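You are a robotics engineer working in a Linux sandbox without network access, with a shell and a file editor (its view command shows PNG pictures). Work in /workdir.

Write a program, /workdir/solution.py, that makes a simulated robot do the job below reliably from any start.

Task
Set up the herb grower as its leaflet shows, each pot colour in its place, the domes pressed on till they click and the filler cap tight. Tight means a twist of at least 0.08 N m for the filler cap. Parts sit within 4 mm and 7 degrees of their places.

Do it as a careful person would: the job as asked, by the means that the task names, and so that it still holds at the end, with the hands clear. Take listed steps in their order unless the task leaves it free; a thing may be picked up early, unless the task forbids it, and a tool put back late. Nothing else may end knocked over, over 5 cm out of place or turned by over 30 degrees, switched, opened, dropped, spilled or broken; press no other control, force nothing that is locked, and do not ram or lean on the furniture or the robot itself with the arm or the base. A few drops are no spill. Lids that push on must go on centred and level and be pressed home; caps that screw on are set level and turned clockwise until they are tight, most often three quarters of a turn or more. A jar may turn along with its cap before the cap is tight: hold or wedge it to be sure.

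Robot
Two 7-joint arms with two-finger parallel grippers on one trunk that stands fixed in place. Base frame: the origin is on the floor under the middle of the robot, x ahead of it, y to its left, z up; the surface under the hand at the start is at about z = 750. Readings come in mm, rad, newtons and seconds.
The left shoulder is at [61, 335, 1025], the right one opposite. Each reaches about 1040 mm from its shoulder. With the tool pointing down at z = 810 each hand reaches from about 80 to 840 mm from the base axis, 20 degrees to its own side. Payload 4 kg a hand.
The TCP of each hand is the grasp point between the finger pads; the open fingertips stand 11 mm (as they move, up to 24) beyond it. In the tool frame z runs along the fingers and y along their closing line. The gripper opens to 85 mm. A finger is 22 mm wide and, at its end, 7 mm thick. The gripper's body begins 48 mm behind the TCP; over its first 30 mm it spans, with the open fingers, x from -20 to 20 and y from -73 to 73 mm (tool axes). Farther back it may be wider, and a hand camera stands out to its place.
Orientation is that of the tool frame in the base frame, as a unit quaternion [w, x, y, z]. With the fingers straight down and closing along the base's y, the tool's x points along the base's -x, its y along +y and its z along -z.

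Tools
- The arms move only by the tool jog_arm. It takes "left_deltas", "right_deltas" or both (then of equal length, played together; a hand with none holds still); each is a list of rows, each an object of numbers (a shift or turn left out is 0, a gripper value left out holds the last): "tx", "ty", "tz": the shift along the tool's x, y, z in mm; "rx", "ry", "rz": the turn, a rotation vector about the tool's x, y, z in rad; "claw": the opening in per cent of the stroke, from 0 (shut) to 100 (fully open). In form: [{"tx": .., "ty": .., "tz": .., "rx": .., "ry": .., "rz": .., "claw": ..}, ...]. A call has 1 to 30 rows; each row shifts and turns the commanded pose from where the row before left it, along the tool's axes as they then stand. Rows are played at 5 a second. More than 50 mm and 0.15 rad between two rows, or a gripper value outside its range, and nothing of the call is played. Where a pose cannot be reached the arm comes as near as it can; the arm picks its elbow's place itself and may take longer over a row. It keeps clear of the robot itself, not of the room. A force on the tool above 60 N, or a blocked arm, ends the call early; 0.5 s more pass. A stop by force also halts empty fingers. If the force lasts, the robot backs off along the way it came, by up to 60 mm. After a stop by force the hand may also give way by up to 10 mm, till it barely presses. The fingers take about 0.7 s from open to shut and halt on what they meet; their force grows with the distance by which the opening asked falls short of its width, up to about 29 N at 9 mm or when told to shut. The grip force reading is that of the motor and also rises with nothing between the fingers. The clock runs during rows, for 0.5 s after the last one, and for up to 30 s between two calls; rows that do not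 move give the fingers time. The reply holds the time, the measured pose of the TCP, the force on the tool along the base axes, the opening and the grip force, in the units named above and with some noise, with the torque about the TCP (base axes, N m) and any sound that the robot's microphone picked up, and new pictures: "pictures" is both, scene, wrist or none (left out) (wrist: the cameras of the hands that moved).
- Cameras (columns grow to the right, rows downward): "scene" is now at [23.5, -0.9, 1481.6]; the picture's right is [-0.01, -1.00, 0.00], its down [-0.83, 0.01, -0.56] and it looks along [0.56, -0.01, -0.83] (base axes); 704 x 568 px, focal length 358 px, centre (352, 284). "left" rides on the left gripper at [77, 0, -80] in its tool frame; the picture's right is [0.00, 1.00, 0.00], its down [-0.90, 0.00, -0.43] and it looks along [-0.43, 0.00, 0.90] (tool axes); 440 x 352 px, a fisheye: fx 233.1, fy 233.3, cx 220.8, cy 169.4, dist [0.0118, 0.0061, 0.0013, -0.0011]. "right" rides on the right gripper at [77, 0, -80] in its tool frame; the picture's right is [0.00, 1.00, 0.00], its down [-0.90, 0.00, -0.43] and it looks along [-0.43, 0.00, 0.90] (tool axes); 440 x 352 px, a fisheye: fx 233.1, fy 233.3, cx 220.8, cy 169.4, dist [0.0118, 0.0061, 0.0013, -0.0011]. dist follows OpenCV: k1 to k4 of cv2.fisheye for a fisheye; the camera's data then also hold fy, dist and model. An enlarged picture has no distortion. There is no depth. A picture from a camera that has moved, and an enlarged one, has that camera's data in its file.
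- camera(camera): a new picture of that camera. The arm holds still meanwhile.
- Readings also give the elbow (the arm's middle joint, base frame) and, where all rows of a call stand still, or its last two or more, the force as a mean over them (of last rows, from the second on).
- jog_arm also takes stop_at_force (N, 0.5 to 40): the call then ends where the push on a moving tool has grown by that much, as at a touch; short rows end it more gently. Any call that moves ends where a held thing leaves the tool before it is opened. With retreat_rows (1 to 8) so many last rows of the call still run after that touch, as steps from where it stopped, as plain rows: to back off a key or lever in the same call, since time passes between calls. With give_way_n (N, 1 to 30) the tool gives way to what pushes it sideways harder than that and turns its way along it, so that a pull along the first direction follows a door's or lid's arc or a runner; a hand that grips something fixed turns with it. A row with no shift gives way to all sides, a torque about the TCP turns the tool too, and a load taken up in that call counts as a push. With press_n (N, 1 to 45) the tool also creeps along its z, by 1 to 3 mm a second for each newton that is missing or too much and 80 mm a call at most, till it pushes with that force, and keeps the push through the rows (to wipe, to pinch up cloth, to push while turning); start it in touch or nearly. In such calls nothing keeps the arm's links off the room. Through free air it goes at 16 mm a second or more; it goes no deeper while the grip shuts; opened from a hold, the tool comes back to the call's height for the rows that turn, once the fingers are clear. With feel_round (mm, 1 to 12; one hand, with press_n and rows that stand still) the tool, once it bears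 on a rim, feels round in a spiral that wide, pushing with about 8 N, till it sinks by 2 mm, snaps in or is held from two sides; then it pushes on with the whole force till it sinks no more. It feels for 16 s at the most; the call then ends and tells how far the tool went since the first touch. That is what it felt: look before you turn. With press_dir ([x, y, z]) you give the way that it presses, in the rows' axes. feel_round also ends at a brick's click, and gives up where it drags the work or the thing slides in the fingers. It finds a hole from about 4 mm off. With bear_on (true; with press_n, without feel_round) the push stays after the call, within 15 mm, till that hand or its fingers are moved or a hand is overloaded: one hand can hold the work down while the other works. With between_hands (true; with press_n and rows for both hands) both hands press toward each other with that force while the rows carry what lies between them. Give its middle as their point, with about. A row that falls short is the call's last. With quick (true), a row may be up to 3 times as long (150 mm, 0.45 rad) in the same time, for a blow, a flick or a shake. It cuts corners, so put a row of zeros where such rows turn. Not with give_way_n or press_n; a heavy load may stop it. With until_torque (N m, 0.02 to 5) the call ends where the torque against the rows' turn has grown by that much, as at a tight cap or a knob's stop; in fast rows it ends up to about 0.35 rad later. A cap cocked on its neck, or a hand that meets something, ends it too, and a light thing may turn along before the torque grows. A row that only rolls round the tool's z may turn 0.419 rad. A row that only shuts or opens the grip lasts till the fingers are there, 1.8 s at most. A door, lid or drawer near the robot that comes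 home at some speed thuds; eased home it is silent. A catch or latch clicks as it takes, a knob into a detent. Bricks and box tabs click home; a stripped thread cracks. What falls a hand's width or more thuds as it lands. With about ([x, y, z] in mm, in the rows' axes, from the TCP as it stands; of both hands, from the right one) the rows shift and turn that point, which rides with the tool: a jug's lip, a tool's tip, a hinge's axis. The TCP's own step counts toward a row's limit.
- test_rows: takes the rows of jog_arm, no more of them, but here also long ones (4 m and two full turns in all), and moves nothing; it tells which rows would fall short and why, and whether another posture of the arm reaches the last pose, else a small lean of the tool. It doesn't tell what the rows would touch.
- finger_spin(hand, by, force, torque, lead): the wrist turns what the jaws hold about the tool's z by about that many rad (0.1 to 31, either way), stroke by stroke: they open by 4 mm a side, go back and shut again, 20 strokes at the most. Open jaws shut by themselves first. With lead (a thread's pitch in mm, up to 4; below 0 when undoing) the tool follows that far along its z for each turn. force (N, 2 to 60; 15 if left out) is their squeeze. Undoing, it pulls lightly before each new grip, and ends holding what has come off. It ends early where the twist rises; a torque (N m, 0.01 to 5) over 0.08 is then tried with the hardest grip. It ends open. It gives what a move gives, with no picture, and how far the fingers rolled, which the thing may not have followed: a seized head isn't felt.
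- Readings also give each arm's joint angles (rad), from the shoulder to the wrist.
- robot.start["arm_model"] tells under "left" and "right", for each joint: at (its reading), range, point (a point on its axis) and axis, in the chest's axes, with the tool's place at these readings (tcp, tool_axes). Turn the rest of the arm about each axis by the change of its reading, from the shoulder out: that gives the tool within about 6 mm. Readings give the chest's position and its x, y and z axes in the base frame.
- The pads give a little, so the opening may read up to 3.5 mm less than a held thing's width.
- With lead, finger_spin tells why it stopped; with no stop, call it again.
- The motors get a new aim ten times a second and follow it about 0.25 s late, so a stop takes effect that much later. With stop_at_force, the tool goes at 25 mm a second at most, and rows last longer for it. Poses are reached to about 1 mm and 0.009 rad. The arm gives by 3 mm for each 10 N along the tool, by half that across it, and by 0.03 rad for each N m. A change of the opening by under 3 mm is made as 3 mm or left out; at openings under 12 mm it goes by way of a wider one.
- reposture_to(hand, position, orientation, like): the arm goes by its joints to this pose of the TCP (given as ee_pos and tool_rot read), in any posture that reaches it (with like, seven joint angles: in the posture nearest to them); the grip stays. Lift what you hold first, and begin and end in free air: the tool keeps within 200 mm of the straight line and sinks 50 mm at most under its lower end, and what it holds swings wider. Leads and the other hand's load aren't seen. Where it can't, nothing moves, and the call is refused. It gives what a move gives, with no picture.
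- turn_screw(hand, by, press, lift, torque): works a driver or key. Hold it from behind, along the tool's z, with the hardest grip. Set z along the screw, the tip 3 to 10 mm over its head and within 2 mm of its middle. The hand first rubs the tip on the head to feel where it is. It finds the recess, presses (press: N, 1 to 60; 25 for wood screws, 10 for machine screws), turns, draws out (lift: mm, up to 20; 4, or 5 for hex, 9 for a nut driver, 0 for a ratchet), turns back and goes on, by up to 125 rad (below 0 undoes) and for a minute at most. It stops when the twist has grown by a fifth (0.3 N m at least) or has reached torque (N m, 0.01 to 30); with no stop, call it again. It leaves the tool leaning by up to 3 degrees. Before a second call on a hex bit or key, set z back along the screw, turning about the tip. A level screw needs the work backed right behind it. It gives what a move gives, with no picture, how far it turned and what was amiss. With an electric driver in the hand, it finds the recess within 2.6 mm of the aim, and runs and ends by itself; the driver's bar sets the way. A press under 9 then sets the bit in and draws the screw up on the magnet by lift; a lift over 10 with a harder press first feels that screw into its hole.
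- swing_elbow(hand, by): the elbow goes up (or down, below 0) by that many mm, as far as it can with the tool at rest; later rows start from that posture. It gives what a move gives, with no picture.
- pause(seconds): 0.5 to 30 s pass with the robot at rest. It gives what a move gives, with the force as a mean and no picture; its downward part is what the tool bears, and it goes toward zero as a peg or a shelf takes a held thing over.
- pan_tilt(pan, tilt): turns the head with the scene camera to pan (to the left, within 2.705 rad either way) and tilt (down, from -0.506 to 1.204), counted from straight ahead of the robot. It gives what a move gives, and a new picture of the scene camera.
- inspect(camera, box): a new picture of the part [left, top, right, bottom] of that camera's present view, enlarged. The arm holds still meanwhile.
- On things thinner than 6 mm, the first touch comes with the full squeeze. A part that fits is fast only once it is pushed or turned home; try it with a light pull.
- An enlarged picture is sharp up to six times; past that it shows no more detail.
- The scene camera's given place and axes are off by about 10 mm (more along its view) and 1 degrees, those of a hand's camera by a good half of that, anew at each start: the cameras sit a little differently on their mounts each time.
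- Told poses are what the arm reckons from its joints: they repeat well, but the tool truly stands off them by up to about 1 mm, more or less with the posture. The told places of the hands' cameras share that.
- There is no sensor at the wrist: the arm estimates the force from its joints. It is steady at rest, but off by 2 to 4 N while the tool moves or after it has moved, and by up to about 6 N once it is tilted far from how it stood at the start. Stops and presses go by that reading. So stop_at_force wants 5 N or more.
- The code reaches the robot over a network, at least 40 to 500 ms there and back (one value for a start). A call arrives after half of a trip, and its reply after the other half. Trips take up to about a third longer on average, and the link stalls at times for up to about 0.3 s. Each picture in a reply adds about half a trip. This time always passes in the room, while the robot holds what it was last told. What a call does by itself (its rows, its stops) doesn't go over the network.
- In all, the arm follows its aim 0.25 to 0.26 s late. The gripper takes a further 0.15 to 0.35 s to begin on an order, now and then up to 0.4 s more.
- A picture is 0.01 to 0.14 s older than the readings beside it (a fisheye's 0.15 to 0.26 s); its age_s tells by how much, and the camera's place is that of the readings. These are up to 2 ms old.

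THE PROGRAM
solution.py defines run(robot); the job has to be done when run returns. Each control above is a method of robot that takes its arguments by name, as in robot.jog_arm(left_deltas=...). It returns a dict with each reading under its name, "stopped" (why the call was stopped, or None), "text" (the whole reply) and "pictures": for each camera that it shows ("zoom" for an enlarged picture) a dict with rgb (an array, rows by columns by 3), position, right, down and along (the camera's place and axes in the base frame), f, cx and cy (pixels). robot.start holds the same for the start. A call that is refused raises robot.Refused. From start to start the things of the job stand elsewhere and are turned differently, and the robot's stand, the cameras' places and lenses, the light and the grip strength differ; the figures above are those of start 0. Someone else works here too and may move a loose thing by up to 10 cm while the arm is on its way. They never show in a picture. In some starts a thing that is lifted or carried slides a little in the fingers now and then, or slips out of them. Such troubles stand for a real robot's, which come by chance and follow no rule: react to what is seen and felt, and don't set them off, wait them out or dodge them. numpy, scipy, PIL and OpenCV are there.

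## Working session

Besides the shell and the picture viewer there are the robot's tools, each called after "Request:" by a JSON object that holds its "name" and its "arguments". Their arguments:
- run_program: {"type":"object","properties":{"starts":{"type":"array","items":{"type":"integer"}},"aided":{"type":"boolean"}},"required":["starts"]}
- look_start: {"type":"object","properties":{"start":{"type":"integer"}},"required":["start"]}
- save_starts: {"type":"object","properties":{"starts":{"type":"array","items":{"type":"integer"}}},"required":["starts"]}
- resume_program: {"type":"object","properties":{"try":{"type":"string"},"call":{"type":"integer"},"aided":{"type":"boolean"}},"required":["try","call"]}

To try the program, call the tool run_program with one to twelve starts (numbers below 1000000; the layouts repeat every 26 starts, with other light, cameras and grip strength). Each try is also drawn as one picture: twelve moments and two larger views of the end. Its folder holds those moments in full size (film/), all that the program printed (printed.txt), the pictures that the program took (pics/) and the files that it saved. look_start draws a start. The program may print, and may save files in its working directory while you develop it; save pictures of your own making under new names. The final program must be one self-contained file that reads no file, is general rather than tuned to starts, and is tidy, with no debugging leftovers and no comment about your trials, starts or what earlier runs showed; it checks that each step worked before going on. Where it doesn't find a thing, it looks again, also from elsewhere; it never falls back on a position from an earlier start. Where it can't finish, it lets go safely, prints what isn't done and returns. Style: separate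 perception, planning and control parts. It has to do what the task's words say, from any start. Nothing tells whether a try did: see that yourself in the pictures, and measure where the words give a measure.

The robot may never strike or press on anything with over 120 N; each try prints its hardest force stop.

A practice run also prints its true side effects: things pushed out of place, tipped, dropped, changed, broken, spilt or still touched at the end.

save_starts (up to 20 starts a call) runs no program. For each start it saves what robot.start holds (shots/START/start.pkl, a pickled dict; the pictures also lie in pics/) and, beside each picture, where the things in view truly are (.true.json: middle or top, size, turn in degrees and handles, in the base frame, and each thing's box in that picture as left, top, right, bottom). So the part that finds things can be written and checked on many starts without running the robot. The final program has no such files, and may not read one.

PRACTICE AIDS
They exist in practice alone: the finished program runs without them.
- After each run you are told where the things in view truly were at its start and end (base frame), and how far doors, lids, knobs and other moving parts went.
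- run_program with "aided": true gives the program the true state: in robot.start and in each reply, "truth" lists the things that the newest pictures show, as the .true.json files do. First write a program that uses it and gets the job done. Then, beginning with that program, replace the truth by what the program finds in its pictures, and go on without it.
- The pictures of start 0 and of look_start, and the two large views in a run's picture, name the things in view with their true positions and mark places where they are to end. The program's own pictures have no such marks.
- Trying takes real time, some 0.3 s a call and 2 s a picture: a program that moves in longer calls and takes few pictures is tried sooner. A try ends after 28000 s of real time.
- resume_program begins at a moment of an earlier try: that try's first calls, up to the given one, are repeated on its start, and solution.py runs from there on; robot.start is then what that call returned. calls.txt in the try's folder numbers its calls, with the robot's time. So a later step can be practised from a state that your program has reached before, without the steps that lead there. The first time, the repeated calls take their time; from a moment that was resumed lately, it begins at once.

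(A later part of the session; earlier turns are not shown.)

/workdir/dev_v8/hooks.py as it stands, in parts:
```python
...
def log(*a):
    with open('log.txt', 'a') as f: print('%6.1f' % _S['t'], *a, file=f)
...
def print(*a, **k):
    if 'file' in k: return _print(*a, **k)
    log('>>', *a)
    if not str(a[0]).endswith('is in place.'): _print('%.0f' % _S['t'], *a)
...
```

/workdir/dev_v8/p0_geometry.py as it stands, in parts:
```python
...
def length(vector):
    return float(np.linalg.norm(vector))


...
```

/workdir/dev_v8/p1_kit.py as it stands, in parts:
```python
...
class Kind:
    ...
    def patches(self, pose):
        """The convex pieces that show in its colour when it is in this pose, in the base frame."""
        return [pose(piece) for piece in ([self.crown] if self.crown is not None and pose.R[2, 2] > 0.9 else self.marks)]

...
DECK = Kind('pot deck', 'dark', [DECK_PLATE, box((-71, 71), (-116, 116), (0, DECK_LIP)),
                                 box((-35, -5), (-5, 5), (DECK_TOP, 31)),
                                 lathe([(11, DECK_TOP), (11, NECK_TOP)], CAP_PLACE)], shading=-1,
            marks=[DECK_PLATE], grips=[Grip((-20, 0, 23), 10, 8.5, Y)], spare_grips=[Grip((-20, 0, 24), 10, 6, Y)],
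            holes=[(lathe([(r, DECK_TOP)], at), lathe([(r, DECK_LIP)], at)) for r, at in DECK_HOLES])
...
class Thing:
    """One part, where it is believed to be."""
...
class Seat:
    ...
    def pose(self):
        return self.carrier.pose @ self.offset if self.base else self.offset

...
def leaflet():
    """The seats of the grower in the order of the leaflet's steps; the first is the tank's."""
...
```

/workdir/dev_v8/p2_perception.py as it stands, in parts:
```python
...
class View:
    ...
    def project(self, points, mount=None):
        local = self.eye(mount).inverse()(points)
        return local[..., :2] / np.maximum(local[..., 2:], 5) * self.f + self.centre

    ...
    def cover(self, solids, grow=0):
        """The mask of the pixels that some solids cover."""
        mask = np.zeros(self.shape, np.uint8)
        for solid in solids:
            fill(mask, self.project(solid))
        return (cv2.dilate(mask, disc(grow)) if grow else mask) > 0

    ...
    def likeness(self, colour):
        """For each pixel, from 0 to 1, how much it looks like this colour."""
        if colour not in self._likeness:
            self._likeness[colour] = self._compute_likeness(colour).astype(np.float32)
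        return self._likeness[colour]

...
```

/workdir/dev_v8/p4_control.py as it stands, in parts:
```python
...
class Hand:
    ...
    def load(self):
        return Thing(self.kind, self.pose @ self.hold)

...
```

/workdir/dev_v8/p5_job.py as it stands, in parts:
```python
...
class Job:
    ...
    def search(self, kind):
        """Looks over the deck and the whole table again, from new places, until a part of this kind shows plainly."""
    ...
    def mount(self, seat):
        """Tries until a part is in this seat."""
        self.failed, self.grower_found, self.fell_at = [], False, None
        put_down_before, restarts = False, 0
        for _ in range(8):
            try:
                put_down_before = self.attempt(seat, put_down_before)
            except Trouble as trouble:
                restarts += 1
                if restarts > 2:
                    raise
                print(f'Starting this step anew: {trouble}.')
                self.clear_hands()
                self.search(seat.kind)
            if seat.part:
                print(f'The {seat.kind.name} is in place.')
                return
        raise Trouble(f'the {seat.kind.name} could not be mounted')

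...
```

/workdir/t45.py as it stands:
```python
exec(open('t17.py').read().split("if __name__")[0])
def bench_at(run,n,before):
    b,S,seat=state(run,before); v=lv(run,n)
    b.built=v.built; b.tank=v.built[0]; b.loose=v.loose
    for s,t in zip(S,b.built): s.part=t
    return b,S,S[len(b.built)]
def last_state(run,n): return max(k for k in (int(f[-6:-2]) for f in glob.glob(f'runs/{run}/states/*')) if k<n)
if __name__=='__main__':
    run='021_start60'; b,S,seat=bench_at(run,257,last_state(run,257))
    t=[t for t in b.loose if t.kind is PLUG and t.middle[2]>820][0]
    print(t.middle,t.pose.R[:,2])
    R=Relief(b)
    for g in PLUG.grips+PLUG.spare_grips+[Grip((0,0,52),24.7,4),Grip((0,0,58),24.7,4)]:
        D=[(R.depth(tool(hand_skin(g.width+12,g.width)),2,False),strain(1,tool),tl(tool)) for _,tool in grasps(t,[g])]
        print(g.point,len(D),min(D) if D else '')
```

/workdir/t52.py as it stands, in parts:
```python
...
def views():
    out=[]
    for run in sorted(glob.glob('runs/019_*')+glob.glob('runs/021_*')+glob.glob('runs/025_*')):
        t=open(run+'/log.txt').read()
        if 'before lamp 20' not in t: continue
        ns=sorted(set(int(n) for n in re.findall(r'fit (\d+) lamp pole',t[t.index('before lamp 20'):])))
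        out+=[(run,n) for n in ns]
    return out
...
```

View /workdir/tmp/a1.png

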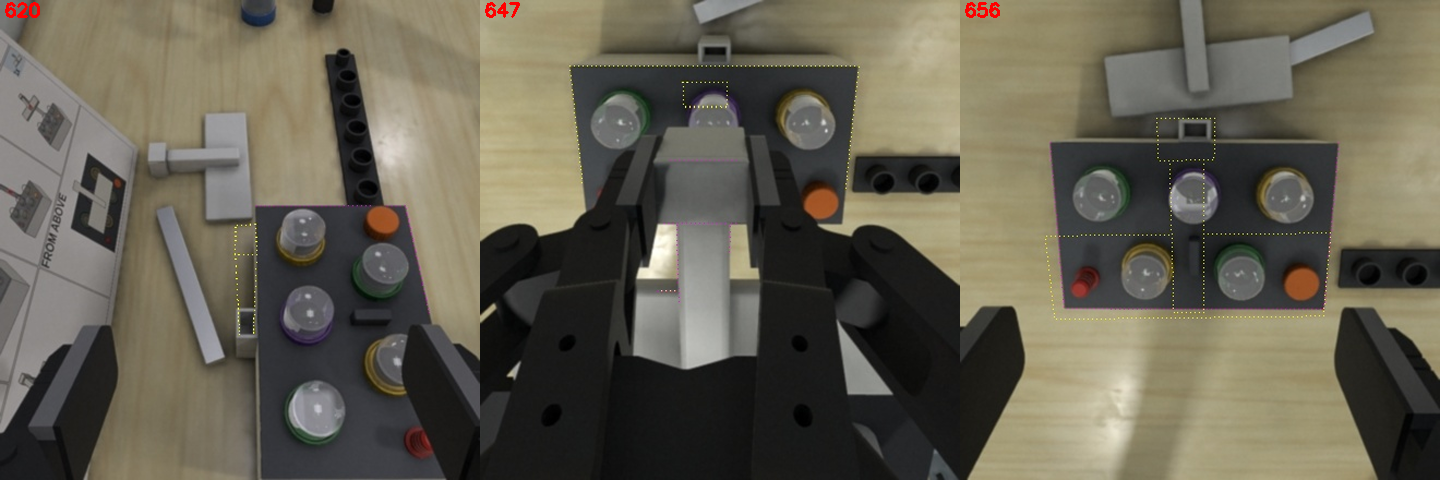

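```bash
cd /workdir && cat > t62.py <<'E'
exec(open('t45.py').read().split("if __name__=='__main__':\n    run")[0])
import re,collections
res=[]
for run in sorted(glob.glob('runs/025_*')+glob.glob('runs/026_*')+glob.glob('runs/031_*')):
    L=open(run+'/log.txt').read().split('\n'); kind=None; idx=None
    for i,l in enumerate(L):
        m=re.search(r'== state (\d+) before (.*) (\d+)$',l)
        if m: kind=KN[m.group(2)]; idx=int(m.group(3)); continue
        m=re.search(r'fit (\d+) (.*) q ([\d.]+) moved',l)
        if m and kind and m.group(2)==kind.name:
            n=int(m.group(1))
            # a seat check: preceded by a track_grower fit of the deck in the same view, with empty hand
            if i and ('fit %d pot deck'%n in L[i-1]) and not (kind is DECK and 'fit %d pot deck'%n in L[i+1]):
                v=lv(run[5:],n)
                if v.load: continue
                S=leaflet()
                for s,t in zip(S,v.built): s.part=t
                # which seat: nearest open of this kind to the view's axis
                cand=[s for s in S if s.kind is kind and not s.part] or [S[idx]]
                seat=min(cand,key=lambda s:length(v.project(s.pose(kind.middle))-v.centre))
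                th=Thing(kind,seat.pose)
                T=[t for t in v.truth or [] if kind.name.split()[-1]==t['name'].split()[-1] and 'centre' in t]
                d=min([length(th.middle-t['centre']) for t in T],default=-1)
                nxt=next((x for x in L[i+1:i+4] if 'fit %d'%n not in x),'')
                like=v.likeness(th.colour)[v.cover(kind.patches(th.pose))&~v.blind].mean()
                res.append((kind.name.split()[-1],run[5:],n,float(m.group(3)),round(float(like),2),round(d,1),'in place' in nxt))
pickle.dump(res,open('tmp/seated.pkl','wb'))
by=collections.defaultdict(list)
for r in res: by[r[0]].append(r)
for k,R in by.items():
    ok=[r for r in R if r[6]]; print(k,len(ok),'booked: q pct',np.percentile([r[3] for r in ok],[0,2,10,50]),'like',np.percentile([r[4] for r in ok],[0,2,10,50]))
    print('   low:',[r[1:6] for r in sorted(ok,key=lambda r:r[3])[:4]])
    print('   not booked:',[r[1:6] for r in sorted([r for r in R if not r[6]],key=lambda r:-r[3])[:7]])
E
python3 t62.py
```

```text
deck 32 booked: q pct [0.89 0.91 0.95 0.98] like [0.94 0.95 0.95 0.98]
   low: [('031_start132', 106, 0.89, 0.98, 1.1), ('031_start134', 106, 0.93, 0.97, 0.7), ('031_start130', 67, 0.94, 0.98, 1.7), ('025_start111', 67, 0.95, 0.98, -1)]
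   not booked: [('026_start122', 63, 0.51, 0.55, 104.2), ('031_start134', 63, 0.43, 0.63, 91.3), ('031_start132', 63, 0.39, 0.33, 167.2), ('026_start118', 75, 0.36, 0.28, 167.0), ('026_start120', 66, 0.33, 0.19, 192.5), ('026_start127', 63, 0.32, 0.34, 208.3), ('026_start122', 66, 0.3, 0.5, 104.2)]
pot 154 booked: q pct [0.79 0.85 0.91 0.99] like [0.64 0.67 0.72 0.87]
   low: [('031_start138', 166, 0.79, 0.76, 3.6), ('026_start123', 124, 0.82, 0.78, 0.9), ('026_start123', 162, 0.83, 0.96, 0.5), ('026_start123', 143, 0.85, 0.84, 0.6)]
   not booked: [('026_start121', 215, 0.17, 0.0, 75.2), ('026_start124', 109, 0.17, 0.0, 74.0), ('031_start130', 82, 0.16, 0.0, 129.3), ('031_start134', 123, 0.16, 0.0, 147.1), ('031_start135', 83, 0.15, 0.0, 74.0), ('031_start134', 126, 0.13, 0.0, 146.1), ('031_start135', 87, 0.12, 0.0, 74.7)]
plug 148 booked: q pct [0.82 0.88 0.92 0.98] like [0.58 0.71 0.74 0.85]
   low: [('026_start123', 282, 0.82, 0.99, 0.4), ('026_start119', 233, 0.85, 0.84, 1.4), ('025_start109', 322, 0.87, 0.77, -1), ('031_start130', 268, 0.88, 0.85, 1.1)]
   not booked: [('031_start136', 251, 0.59, 0.0, 74.7), ('031_start139', 288, 0.53, 0.47, 76.9), ('031_start139', 294, 0.53, 0.0, 78.3), ('031_start136', 242, 0.5, 0.09, 65.7), ('026_start126', 263, 0.48, 0.0, 73.0), ('031_start136', 248, 0.48, 0.0, 74.5), ('026_start126', 266, 0.47, 0.0, 72.8)]
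dome 139 booked: q pct [0.56 0.67 0.79 0.96] like [0.2  0.49 0.62 0.8 ]
   low: [('026_start117', 455, 0.56, 0.8, 74.8), ('026_start123', 615, 0.63, 0.72, 0.3), ('031_start138', 394, 0.63, 0.79, 75.7), ('025_start109', 372, 0.68, 0.87, -1)]
   not booked: [('031_start128', 409, 1.0, 0.0, 136.1), ('031_start128', 685, 1.0, 0.0, 79.8), ('031_start138', 661, 1.0, 0.0, 74.7), ('031_start135', 557, 0.86, 0.0, 75.7), ('031_start135', 680, 0.82, 0.0, 75.5), ('031_start135', 677, 0.79, 0.0, 75.6), ('031_start135', 554, 0.78, 0.0, 75.9)]
cap 27 booked: q pct [0.97 0.98 0.98 1.  ] like [0.78 0.81 0.85 0.9 ]
   low: [('031_start137', 539, 0.97, 0.86, -1), ('025_start110', 419, 0.98, 0.91, -1), ('025_start111', 400, 0.98, 0.91, -1), ('025_start114', 413, 0.98, 0.83, -1)]
   not booked: [('031_start134', 513, 0.23, 0.0, -1), ('031_start131', 476, 0.17, 0.0, -1), ('031_start134', 516, 0.15, 0.0, -1), ('031_start131', 479, 0.06, 0.0, -1)]
float 27 booked: q pct [0.94 0.94 0.96 1.  ] like [0.57 0.71 0.88 0.92]
   low: [('025_start106', 453, 0.94, 0.94, -1), ('031_start134', 608, 0.94, 0.89, 1.7), ('031_start136', 540, 0.94, 0.91, 2.0), ('025_start111', 421, 0.97, 0.91, -1)]
   not booked: [('031_start137', 556, 0.56, 0.0, 21.6), ('031_start137', 559, 0.4, 0.02, 21.7), ('026_start117', 575, 0.23, 0.0, 284.3), ('026_start117', 578, 0.17, 0.0, 284.6), ('031_start136', 483, 0.15, 0.0, 100.3), ('031_start136', 486, 0.07, 0.0, 99.9)]
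pole 25 booked: q pct [0.61 0.61 0.64 0.71] like [0.02 0.04 0.08 0.21]
   low: [('026_start117', 676, 0.61, 0.17, 1.4), ('026_start121', 637, 0.61, 0.21, 1.4), ('025_start114', 472, 0.63, 0.19, -1), ('025_start104', 481, 0.65, 0.27, -1)]
   not booked: [('031_start137', 634, 0.57, 0.32, 226.3), ('031_start137', 637, 0.41, 0.13, 225.2), ('031_start130', 525, 0.28, 0.11, 191.3), ('031_start130', 522, 0.24, 0.33, 191.2), ('031_start136', 571, 0.23, 0.2, 252.9), ('031_start136', 568, 0.18, 0.17, 253.1)]
lamp 23 booked: q pct [0.31 0.49 0.73 0.77] like [0.16 0.43 0.79 0.95]
   low: [('031_start139', 659, 0.31, 0.16, 222.9), ('025_start108', 524, 0.73, 0.88, -1), ('025_start115', 506, 0.73, 0.95, -1), ('031_start132', 593, 0.73, 0.97, 1.9)]
   not booked: [('031_start131', 644, 0.51, 0.18, 326.5), ('031_start139', 656, 0.45, 0.13, 222.8), ('031_start131', 647, 0.25, 0.17, 326.4)]
```

```bash
cd /workdir && python3 - <<'E'
import pickle,subprocess,cv2,numpy as np,glob
R=[r for r in pickle.load(open('tmp/seated.pkl','rb')) if r[0]=='pole']
print([r[1:5]+(r[6],) for r in R])
ims=[]
for r in [r for r in R if r[6]][::3][:8]:
    im=cv2.imread(f'runs/{r[1]}/ov/{r[2]:04d}.jpg'); ims.append(cv2.resize(im,(440,440)))
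cv2.imwrite('tmp/a.png',np.vstack([np.hstack(ims[:4]),np.hstack(ims[4:8])]))
E
```

```text
[('025_start104', 481, 0.65, 0.27, True), ('025_start105', 482, 0.71, 0.27, True), ('025_start106', 490, 0.89, 0.25, True), ('025_start107', 514, 0.84, 0.31, True), ('025_start108', 456, 0.9, 0.25, True), ('025_start109', 567, 0.88, 0.12, True), ('025_start110', 475, 0.9, 0.07, True), ('025_start111', 455, 0.69, 0.2, True), ('025_start112', 463, 0.8, 0.15, True), ('025_start113', 526, 0.74, 0.21, True), ('025_start114', 472, 0.63, 0.19, True), ('025_start115', 483, 0.88, 0.21, True), ('026_start117', 676, 0.61, 0.17, True), ('026_start119', 558, 0.67, 0.26, True), ('026_start121', 637, 0.61, 0.21, True), ('026_start123', 744, 0.67, 0.02, True), ('026_start125', 571, 0.7, 0.06, True), ('031_start128', 842, 0.71, 0.44, True), ('031_start130', 522, 0.24, 0.33, False), ('031_start130', 525, 0.28, 0.11, False), ('031_start131', 627, 0.69, 0.44, True), ('031_start132', 570, 0.83, 0.25, True), ('031_start134', 644, 0.69, 0.18, True), ('031_start135', 881, 0.89, 0.15, True), ('031_start136', 568, 0.18, 0.17, False), ('031_start136', 571, 0.23, 0.2, False), ('031_start137', 634, 0.57, 0.32, False), ('031_start137', 637, 0.41, 0.13, False), ('031_start137', 675, 0.77, 0.1, True), ('031_start138', 800, 0.76, 0.64, True), ('031_start139', 620, 0.66, 0.14, True)]
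```

View /workdir/tmp/a.png

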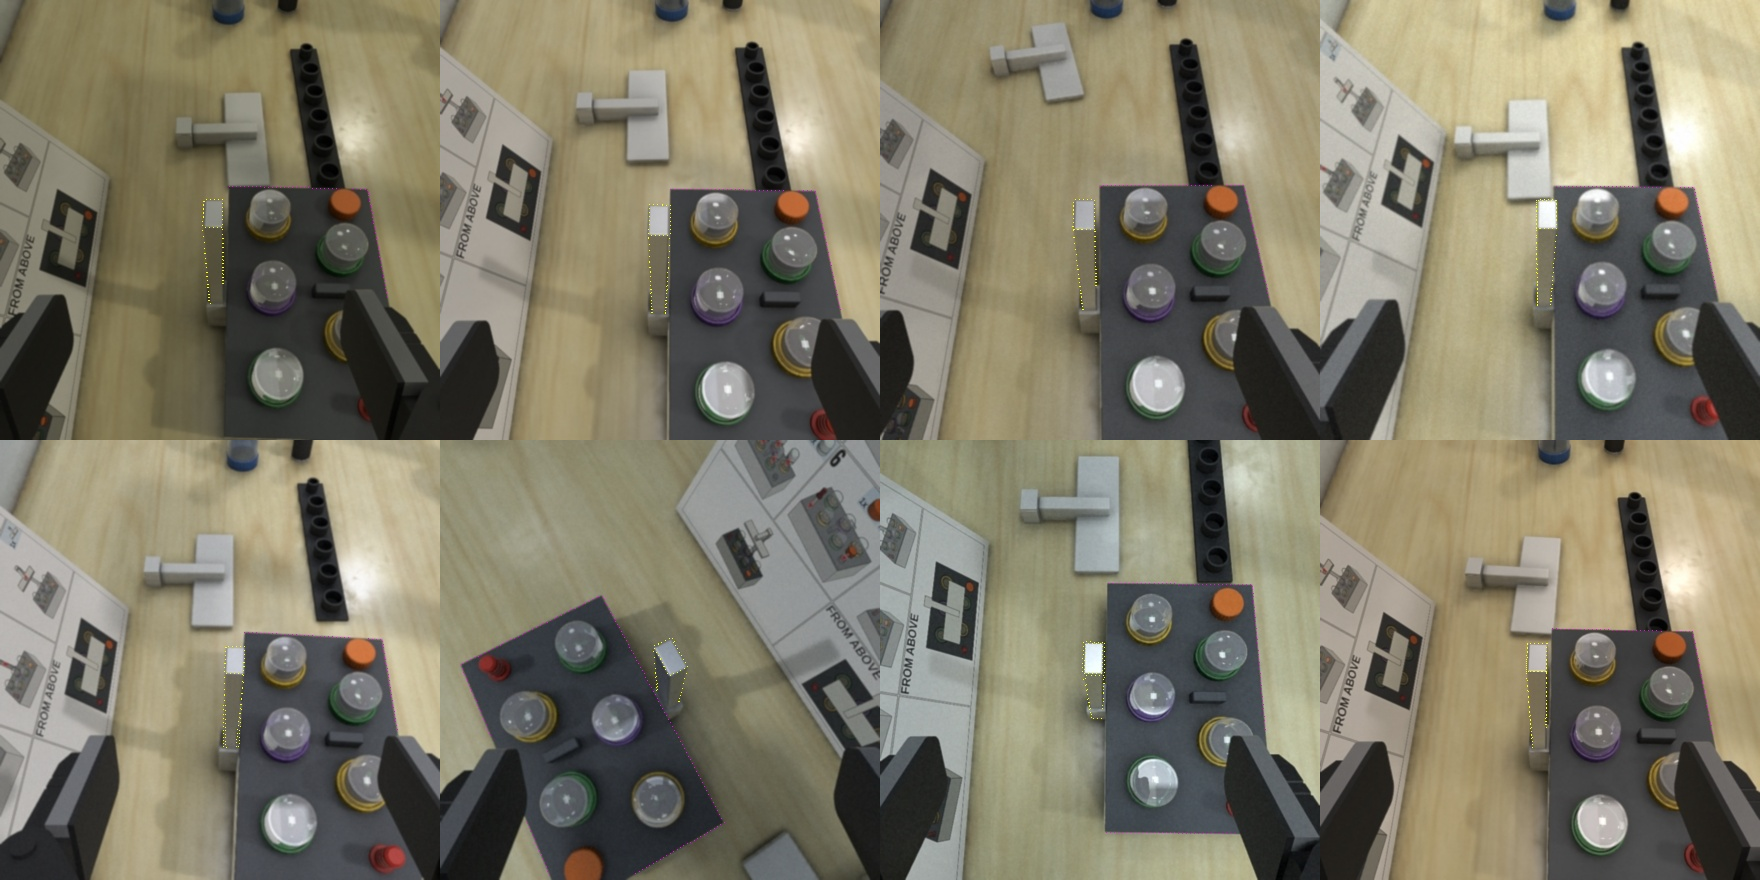

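```bash
cd /workdir; ls; wc -l dev/p*.py; cat mk.sh; cat dev/p5*.py
```

```text
alltruth.py
col.py
dev
dev_v0
dev_v1
dev_v2
dev_v3
dev_v4
dev_v5
dev_v6
dev_v7
dev_v8
fall.sh
fr.sh
lg.sh
meas.py
meas2.py
mk.sh
mont.py
ovm.py
pics
raw.py
res.sh
runs
shots
solution.py
start0
t1.py
t10.py
t11.py
t12.py
t13.py
t14.py
t15.py
t16.py
t17.py
t18.py
t19.py
t2.py
t20.py
t21.py
t22.py
t23.py
t24.py
t25.py
t26.py
t27.py
t28.py
t29.py
t3.py
t30.py
t31.py
t32.py
t33.py
t34.py
t35.py
t36.py
t37.py
t38.py
t4.py
t40.py
t41.py
t42.py
t43.py
t44.py
t45.py
t46.py
t47.py
t48.py
t49.py
t5.py
t50.py
t51.py
t52.py
t53.py
t54.py
t55.py
t56.py
t57.py
t58.py
t59.py
t6.py
t60.py
t61.py
t62.py
t7.py
t8.py
t9.py
tmp
   121 dev/p0_geometry.py
   291 dev/p1_kit.py
   832 dev/p2_perception.py
   380 dev/p3_planning.py
   184 dev/p4_control.py
   501 dev/p5_job.py
  2309 total
#!/bin/sh
# usage: mk.sh [final | extra.py]
cd /workdir
if [ "$1" = final ]; then cat dev/p[0-9]_*.py > solution.py; else cat dev/p[0-9]_*.py dev/hooks.py $1 > solution.py; fi
python3 -c "import ast;ast.parse(open('solution.py').read())" && wc -l solution.py


# ======================================================================================
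# The job
# ======================================================================================

def around(point, radius):
    return point + radius * np.vstack([np.eye(3), -np.eye(3)])


class Job:
    def __init__(self, robot):
        self.hands = {hand.side: hand for hand in (Hand(robot, 'left'), Hand(robot, 'right'))}
        self.bench = None
        self.seats = leaflet()
        self.failed = []                        # the plans for the present step that came to nothing
        self.grower_found = False               # whether the grower has been looked for anew in this step
        self.fell_at = None                     # where a part last left the fingers in this step

    # ---- Getting about ---------------------------------------------------------------------

    @staticmethod
    def home(hand):
        return Pose((420, 520 * hand.side, 1080), pointing(0, 10 * DEG))

    def route(self, hand, goal, gap):
        points = hand.points(max(hand.gap, gap or 0))
        if self.bench is None:
            return [goal]
        low = bool(hand.kind) and self.bench.accounts_for_all(hand.kind)
        return plan_route(hand.side, hand.pose, goal, points, Relief(self.bench), low)

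    def go(self, hand, goal, gap=None):
        """Takes a hand to a pose over whatever is in the way, with the other hand parked."""
        other = self.hands[-hand.side]
        if not other.parked:
            self.park(other)
        self._travel(hand, goal, gap)

    def _travel(self, hand, goal, gap):
        route = self.route(hand, goal, gap)
        if not hand.reaches(route):
            self.unwind(hand, goal)
            route = self.route(hand, goal, gap)
            if not hand.reaches(route):
                raise OutOfReach(f'the {hand.name} arm does not reach {goal.p.round()}')
        hand.follow(route, gap)

    def unwind(self, hand, toward):
        """Gives an arm a fresh posture, high over the near part of the table, for going on toward a pose."""
        route = self.route(hand, Pose((min(hand.pose.p[0], 540), hand.pose.p[1], 1060), hand.pose.R), None)
        while len(route) > 1 and not hand.reaches(route):
            route = route[:len(route) // 2]
        hand.follow(route)
        goal = Pose((480, np.clip(toward.p[1], *sorted((50 * hand.side, 520 * hand.side))), 1080), toward.R)
        hand.reposture(goal if strain(hand.side, goal) < 2 else self.home(hand))

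    def park(self, hand):
        self._travel(hand, self.home(hand), None)
        if abs(hand.joints - posture(hand.side, hand.pose)[0]).max() > 1.2:
            hand.reposture(self.home(hand))
        hand.parked = True

    # ---- Looking ---------------------------------------------------------------------------

    def sweep(self, hand, shift=0):
        """Views from above of one hand's half of the table."""
        views = []
        for x, y in ((430, 440), (720, 440), (720, 150), (430, 150)):
            self.go(hand, Pose((x, (y + shift) * hand.side, 1150), pointing(0, 25 * DEG)), STROKE)
            views.append(hand.look(half=125))
        return views

    def circle(self, hand, tank, turned=0):
        """Views of the tank from three sides."""
        views, middle = [], tank.pose((0, 0, TANK_RIM))
        for yaw, tilt, distance in ((-75, 5, 230), (-10, 40, 210), (60, 10, 230)):
            R = pointing((yaw + turned) * hand.side * DEG, tilt * DEG)
            try:
                self.go(hand, viewpoint(R, middle, distance))
                views.append(hand.look(half=150))
            except OutOfReach:
                views.append(self.look_at(hand, middle, R, distance, 150, views))
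        return views

    def survey(self):
        """Finds the tank, learns on it how the hand cameras sit, and maps the table."""
        for hand in self.hands.values():
            hand.reposture(self.home(hand))
            hand.parked = True
        for shift, turned in ((0, 0), (-70, 25), (50, -20)):
            overhead = []
            for hand in self.hands.values():
                views = self.sweep(hand, shift)
                hand.camera.learn_wood(views)
                overhead += views
            tank = find_tank(overhead)
            if tank:
                self.bench = Bench(tank)
                close = [view for side in (-1, 1) for view in self.circle(self.hands[side], tank, turned)]
                cameras = [view.camera for view in calibrate(overhead + close, tank)]
                if all(cameras.count(hand.camera) >= 3 for hand in self.hands.values()):
                    self.bench.notice(overhead)
                    self.bench.carve(overhead)
                    self.seats[0].part = tank
                    return
        raise Trouble('the tank cannot be made out')

    def look_at(self, hand, point, R, distance, half=120, taken=()):
        """A view of a point from about this far, with the hand in about this orientation."""
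        pose = plan_view(hand.side, point, R, distance, self.bench, taken)
        if pose is None:
            raise OutOfReach(f'the {hand.name} hand cannot get to see {point.round()}')
        self.go(hand, pose, STROKE)
        return hand.look(half=half)

    def study(self, thing, views=(), hand=None):
        """A part as views from three sides show it, some of them at hand; None if it isn't there."""
        hand, views = hand or self.hands[1 if thing.middle[1] > self.bench.tank.middle[1] else -1], list(views)
        distance, half = (180, 100) if thing.kind.is_round else (130 + thing.kind.size, 135)
        while len(views) < 3:
            views.append(self.look_at(hand, thing.middle, hand.pose.R if views else pointing(0), distance, half, views))
        return self.bench.study(views, thing)

    def search(self, kind):
        """Looks over the deck and the whole table again, from new places, until a part of this kind shows plainly."""
        if self.search_askew(self.hands[1 if self.bench.tank.middle[1] > 0 else -1], kind):
            return
        for shift in (60, -70):
            for hand in self.hands.values():
                self.bench.notice(self.sweep(hand, shift))
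            if self.bench.sure_parts(kind):
                return
        if not self.bench.parts(kind):
            raise Trouble(f'no {kind.name} is in sight')

    def search_askew(self, hand, kind):
        """Looks from three sides for a part that lies on the deck, or leans where it has fallen; gives it, or None."""
        if not kind.is_round:
            place = self.bench.tank.middle if self.fell_at is None else self.fell_at
            return self.study(Thing(kind, Pose(place + Z * 40 - kind.middle)))
        views = []
        for _ in range(3):
            views.append(self.look_at(hand, self.bench.built[1].middle, pointing(0, 20 * DEG), 280, 135, views))
            self.bench.track_grower(views[-1])
        self.bench.notice(views)
        thing = self.bench.spot_on_deck(views, kind)
        return thing and self.study(thing, hand=hand)

    def find_grower(self, hand):
        """Looks for the grower from high above where it was."""
        for yaw, tilt in ((0, 15), (-60, 5), (60, 5)):
            view = self.look_at(hand, self.bench.tank.pose((0, 0, TANK_RIM)), pointing(yaw * DEG, tilt * DEG), 350, 135)
            if self.bench.track_grower(view, far=True):
                self.grower_found = True
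                return
        raise Trouble('the grower cannot be made out')

    # ---- Taking a part ---------------------------------------------------------------------

    def choose(self, seat, put_down_before):
        """A loose part for a seat, and a plan for it.

        If none seems to offer a grasp, they get a closer look; if that doesn't help, a part beside them is chosen.
        """
        if not self.bench.parts(seat.kind):
            self.search(seat.kind)
        parts = sorted(self.bench.parts(seat.kind), key=lambda part: length(part.middle - seat.pose.p))
        sure = [part for part in parts if part in self.bench.sure_parts(seat.kind)]
        doubtful = [part for part in parts if part not in sure]
        cramped = None
        for thing in chain(sure, map(self.study, doubtful + sure)):
            plan = thing and plan_part(thing, seat, self.bench, put_down_before, self.failed)
            if plan and plan.cost < CRAMPED:
                return thing, plan
            cramped = (thing, plan) if plan else cramped
        if cramped:
            return cramped
        for thing in self.bench.neighbours(seat.kind):
            plan = plan_part(thing, seat, self.bench, put_down_before, self.failed)
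            if plan:
                print(f'A {thing.kind.name} is in the way of the {seat.kind.name}.')
                return thing, plan
        raise Trouble(f'no grasp on a {seat.kind.name} is free')

    def is_plain(self, view, part):
        """Whether one view is enough to go by: it shows the part well, and as parts stand that haven't fallen."""
        if self.failed or part.score < SURE or share_shown(view, part, self.bench.built) < 0.7:
            return False
        if part.kind.is_round:
            return part.upright and fit_resting([view], part, 3.0, self.bench.built)[1] > 0.8
        return self.fell_at is None

    def confirm(self, hand, thing, R):
        """A part as it shows from close by; if it is gone, None, and a wider look is taken."""
        view = self.look_at(hand, thing.middle, R, 150 + thing.kind.size * 0.8)
        self.bench.notice([view])
        part = next((part for part in self.bench.loose
                     if part.kind is thing.kind and length(part.middle - thing.middle) < 20), None)
        if part and not self.is_plain(view, part):
            part = self.study(part, [view], hand)
        if not part:
            self.bench.doubts.append(thing)
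            self.bench.notice([self.look_at(hand, thing.middle, R, 330)])
        return part

    def take(self, seat, put_down_before):
        """Picks up a part for a seat; gives the hand and its plan."""
        for _ in range(8):
            thing, plan = self.choose(seat, put_down_before)
            hand = self.hands[plan.side]
            try:
                thing = self.confirm(hand, thing, plan.pick.R)
                closer = thing and plan_part(thing, seat, self.bench, put_down_before, self.failed, (hand.side,))
                plan = closer or plan
                if closer and self.grasp(hand, thing, plan):
                    return hand, plan
            except OutOfReach as trouble:
                print(f'Trying another way: {trouble}.')
            self.failed.append(plan)
        raise Trouble(f'no {seat.kind.name} could be picked up')

    def is_still_there(self, hand, thing):
        """Whether a part is where it is taken to be, as seen from just above it."""
        view = hand.look(thing.pose(thing.kind.skin * 1.15))
        pose, quality = fit_resting([view], thing, 3.0, self.bench.things(but=thing))
        return quality > (0.42 if thing.kind.is_round else 0.33) and length(pose(thing.kind.middle) - thing.middle) < 4.5

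    def grasp(self, hand, thing, plan):
        """Comes down over a part and grips it; tells whether that worked."""
        tips = plan.pick(hand_skin(plan.gap, plan.grip.width))[:, 2].min()
        over = plan.pick.shifted(Z * (thing.top + 14 - tips))
        unseen = Relief(self.bench).depth(over(hand_skin(plan.gap, plan.grip.width)), 2)
        self.go(hand, over.shifted(Z * max(0.0, unseen + 8)), plan.gap)
        if unseen > -8 and hand.feel_to(over):
            print(f'Something is in the way to the {thing.kind.name}.')
            hand.rise(50)
            return False
        if not self.is_still_there(hand, thing):
            print(f'The {thing.kind.name} is not where it was.')
            return False
        low_enough = plan.pick.p[2] + 3
        if not hand.feel_to(plan.pick, expected=low_enough) or hand.pose.p[2] < low_enough:
            if hand.grasp(thing, plan.grip):
                self.bench.loose.remove(thing)
                return True
            hand.set_gap(plan.gap)
        print(f'The fingers missed the {thing.kind.name}.')
        hand.rise(50)
        return False

    def put_down(self, hand, pose, drop=0.0):
        """Sets the held part down to lie in this pose, letting go of it this far above."""
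        goal = pose @ hand.hold.inverse()
        self.go(hand, goal.shifted(Z * (drop + 15)))
        hand.feel_to(goal.shifted(Z * (drop or -8)), 2.5, expected=goal.p[2] + 2)
        self.bench.loose.append(Thing(hand.kind, hand.load.pose.shifted(Z * (goal.p[2] - hand.pose.p[2]))))
        hand.release()
        hand.rise(40)

    # ---- Mounting it -----------------------------------------------------------------------

    @staticmethod
    def check_hold(hand, view):
        """Measures how the part sits between the fingers; tells whether it has slid far."""
        before = hand.load
        known = view, before, hand.grip, hand.pose.R @ hand.axes, hand.gap
        pose, quality = fit_held(*known)
        slid, quality_if_slid = fit_held(*known, slid=True)
        if quality_if_slid > (0.7 if quality < 0.45 else max(0.92, quality + 0.1)):
            pose, quality = slid, quality_if_slid
        if quality > 0.35:
            hand.hold = hand.pose.inverse() @ pose
        return length(hand.load.pose.p - before.pose.p) > 6

    def find_mouth(self, hand, view, seat):
        """Brings a seat's place up to date with a view from above it; tells whether the view agrees that it is there."""
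        carrier = seat.carrier
        covers = [hand.load] + [thing for thing in self.bench.built[2:] if thing is not carrier and thing.kind is not PLUG]
        yaws = np.arange(-1, 1.1, 0.5) * DEG if seat.kind is DECK else (0.0,)
        mouth = Thing(seat.mouth, carrier.pose)
        pose, quality = seek(view, mouth, 4, 0.5, yaws, covers)
        there = quality > 0.6 or not seat.kind.is_round and self.bench.shows_grower(view, covers)
        if there and quality > 0.45:
            self.bench.move_grower(carrier.pose, pose)
        return there or share_shown(view, mouth, covers) < 0.1

    def aim(self, hand, seat, symmetry):
        """From above the seat, measures how the part sits in the hand and where the seat is; gives the tool's goal."""
        for _ in range(3):
            seated = Thing(seat.kind, seat.pose @ symmetry)
            goal = seated.pose @ hand.hold.inverse()
            self.go(hand, hover_pose(goal, seated, seat, hand.points(hand.gap), Relief(self.bench)))
            load = hand.load
            view = hand.look(np.vstack([load.pose(load.kind.skin), around(seat.pose.p + Z * seat.entry, 32)]))
            if not self.check_hold(hand, view):
                break
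        if not self.find_mouth(hand, view, seat) and not self.grower_found:
            raise Trouble(f'the place for the {seat.kind.name} is not where it was')
        return seat.pose @ symmetry @ hand.hold.inverse()

    @staticmethod
    def lower(hand, seat, goal, drop, feel_round):
        """Lowers the part into its seat and presses it home if it needs that; tells whether it went in."""
        end, mouth = goal.shifted(Z * (drop + seat.thread)), goal.shifted(Z * seat.entry)
        deep_enough = end.p[2] + max(2.5, 0.4 * (seat.entry - drop - 20))
        hand.follow([Pose((*goal.p[:2], hand.pose.p[2]), goal.R), mouth.shifted(Z * 7)])
        if not hand.feel_to(mouth.shifted(-Z * 4), 2.0, expected=np.inf if seat.push else deep_enough):
            hand.feel_to(end.shifted(-Z * (0 if drop else 5)), expected=deep_enough)
        if seat.push or hand.pose.p[2] > deep_enough:
            hand.press(min(seat.push or 6, 12))
        if feel_round and hand.pose.p[2] > deep_enough and 'snap' not in hand.sounds:
            hand.press(max(seat.push, 8), feel_round=3)
        if seat.kind is DOME and 'snap' not in hand.sounds and hand.pose.p[2] < deep_enough + 1:
            hand.press(seat.push)
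        if 'snap' in hand.sounds or hand.pose.p[2] < deep_enough:
            hand.relax()
            return True
        hand.rise(max(5.0, mouth.p[2] + 7 - hand.pose.p[2]))
        return False

    def insert(self, hand, seat, plan):
        """Brings the part into its seat; where it meets the rim, it is tried again farther and farther round about."""
        for radius in (0, 0, 1.5, 3):
            goal = self.aim(hand, seat, plan.symmetry)
            if any(self.lower(hand, seat, goal.shifted(offset), plan.drop, seat.kind.is_round and not radius)
                   for offset in offsets(goal, radius)):
                return
        raise Trouble(f'the {seat.kind.name} does not go in')

    def press_on(self, hand, seat):
        """Presses on the top of a dome that sits in its pot, with the fingers shut; tells whether it clicks."""
        top = seat.pose.p + Z * (seat.kind.height + tip_reach(0))
        R = min((pointing(yaw * DEG) for yaw in range(0, 360, 30)), key=lambda R: strain(hand.side, Pose(top, R)))
        self.go(hand, Pose(top + Z * 30, R), 0)
        hand.feel_to(Pose(top, R), 2.5, expected=top[2] + 12)
        hand.press(seat.push)
        hand.relax()
        hand.rise(30)
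        return 'snap' in hand.sounds

    @staticmethod
    def tighten(hand, seat):
        """Screws the cap down; tells whether the twist rose, and rose again at once on a second try."""
        height = (seat.pose @ hand.hold.inverse()).p[2]
        for _ in range(4):
            rolled, stopped = hand.screw(16, CAP_TORQUE)
            if hand.pose.p[2] > height + 4:
                hand.feel_to(Pose((*hand.pose.p[:2], height + 1), hand.pose.R), 2.5)
            elif stopped and rolled < 0.8:
                return True
        return False

    def check_seated(self, hand, seat):
        """Looks at a seat; gives the pose of the part there (None if none shows), and whether it sits as it should."""
        kind, views = seat.kind, []
        covers = self.bench.things()
        top = seat.pose(kind.middle) + Z * (kind.height / 2 - 5)
        for R in (hand.pose.R, pointing(bearing(hand.pose.R[:, 0]) + np.pi / 2, 50 * DEG)):
            views.append(self.look_at(hand, top, R, 130 + kind.size * 0.6, 110))
            self.bench.track_grower(views[-1], [Thing(kind, seat.pose)])
            thing = Thing(kind.seated, seat.pose)
            pose, quality = fit(views, thing, (2.5, 2.5, 3, 0.03, 0.03, 0.02), 5.0, covers=covers)
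            off = pose(kind.middle) - thing.middle
            there = quality > 0.6 and (kind not in (PLUG, DOME) or shows_sprout(views[-1], seat.carrier) == (kind is PLUG))
            if there and off[2] < 3 and length(off[:2]) < 8 and angle_between(pose.R[:, 2], Z) < 6 * DEG:
                if kind is POLE:
                    return fit(views, thing, (0.2, 0.2, 0, 0.02, 0.02, 0.01), 3.0, pivot=seat.pose.p, covers=covers)[0], True
                return seat.pose, True
        return pose if there else None, False

    def finish(self, hand, seat):
        """Makes fast the part that the hand has brought into its seat, and books it as mounted if it is."""
        if seat.kind is CAP:
            fast = self.tighten(hand, seat)
            hand.rise(45)
        else:
            hand.release()
            hand.rise(45)
            fast = seat.kind is not DOME or 'snap' in hand.sounds or self.press_on(hand, seat)
        pose, sits = self.check_seated(hand, seat)
        self.book(seat, pose or seat.pose, fast and (sits or pose is None))

    def book(self, seat, pose, mounted):
        thing = Thing(seat.kind, pose)
        (self.bench.built if mounted else self.bench.loose).append(thing)
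        seat.part = thing if mounted else None

    def is_occupied(self, hand, seat):
        """Whether a part has got into a seat unawares; it is made fast and booked, or else noted as loose."""
        pose, sits = self.check_seated(hand, seat)
        if sits and seat.kind is DOME and 'snap' not in hand.sounds:
            self.press_on(hand, seat)
            pose, sits = self.check_seated(hand, seat)
        if pose:
            self.book(seat, pose, sits and seat.kind is not CAP)
        return pose is not None

    def find_fallen(self, hand, kind):
        """Looks for a part that has left the fingers: in the open seats near by, on the table, and lying askew."""
        place = self.fell_at = (hand.pose @ hand.hold)(kind.middle) * (1, 1, 0) + Z * TABLE
        R = hand.pose.R
        hand.rise(40)
        seats = [seat for seat in self.seats if seat.kind is kind and not seat.part and seat.carrier]
        if any(length((place - seat.pose.p)[:2]) < 60 + kind.size / 2 and self.is_occupied(hand, seat) for seat in seats):
            return
        known = [part.middle for part in self.bench.parts(kind)]
        self.bench.notice([self.look_at(hand, place, R, 330)])
        if all(any(length(part.middle - middle) < 20 for middle in known) for part in self.bench.sure_parts(kind)):
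            self.search_askew(hand, kind)

    def attempt(self, seat, put_down_before):
        """One go at bringing a part to its seat; tells whether it was only put down on the way."""
        hand, plan = self.take(seat, put_down_before)
        kind, hand.sounds = hand.kind, ''
        try:
            try:
                if kind is CAP and length(plan.origin.p - seat.pose.p) < 12:
                    hand.unscrew()
                if plan.seat is not seat:
                    self.put_down(hand, plan.seat.pose @ plan.symmetry, plan.drop)
                    return kind is seat.kind
                self.insert(hand, seat, plan)
            except Trouble as trouble:
                if not hand.kind:
                    raise
                print(f'Putting the {kind.name} back: {trouble}.')
                self.failed.append(plan)
                self.put_down(hand, plan.origin)
                self.find_grower(hand)
                if seat.kind.is_round:
                    self.is_occupied(hand, seat)
                return False
        except Slipped as trouble:
            print(f'Looking again: {trouble}.')
            self.find_fallen(hand, kind)
            return False
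        self.finish(hand, seat)
        return False

    def mount(self, seat):
        """Tries until a part is in this seat."""
        self.failed, self.grower_found, self.fell_at = [], False, None
        put_down_before, restarts = False, 0
        for _ in range(8):
            try:
                put_down_before = self.attempt(seat, put_down_before)
            except Trouble as trouble:
                restarts += 1
                if restarts > 2:
                    raise
                print(f'Starting this step anew: {trouble}.')
                self.clear_hands()
                self.search(seat.kind)
            if seat.part:
                print(f'The {seat.kind.name} is in place.')
                return
        raise Trouble(f'the {seat.kind.name} could not be mounted')

    def clear_hands(self):
        """Sets down whatever a hand holds, and takes both hands out of the way as far as they will go."""
        for hand in self.hands.values():
            try:
                if hand.kind:
                    self.lay_aside(hand)
                if not hand.parked:
                    self.park(hand)
            except Trouble as trouble:
                print(f'The {hand.name} hand could not be cleared: {trouble}.')

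    def lay_aside(self, hand):
        """Sets the held part on a free spot of the table as it hangs in the hand, or else on what is right under it."""
        load = hand.load
        spots = free_spots(load, load.pose.R, Relief(self.bench), self.bench.tank.middle[1])
        for pose in [pose for pose in spots if strain(hand.side, pose @ hand.hold.inverse()) < 2][:3]:
            with suppress(OutOfReach):
                self.put_down(hand, pose)
                return
        hand.feel_to(hand.pose.shifted(Z * (TABLE - 8 - hand.load.bottom)))
        self.bench.loose.append(hand.load)
        hand.release()
        hand.rise(40)

    def build(self):
        if not self.bench:
            self.survey()
        for seat in self.seats:
            if not seat.part:
                self.mount(seat)


def run(robot):
    job = Job(robot)
    try:
        job.build()
    except Trouble as trouble:
        print(f'Giving up: {trouble}.')
    finally:
        job.clear_hands()
        missing = [seat.kind.name for seat in job.seats[1:] if not seat.part]
        print('Not in place: ' + ', '.join(missing) + '.' if missing else 'The herb grower is set up.')
```

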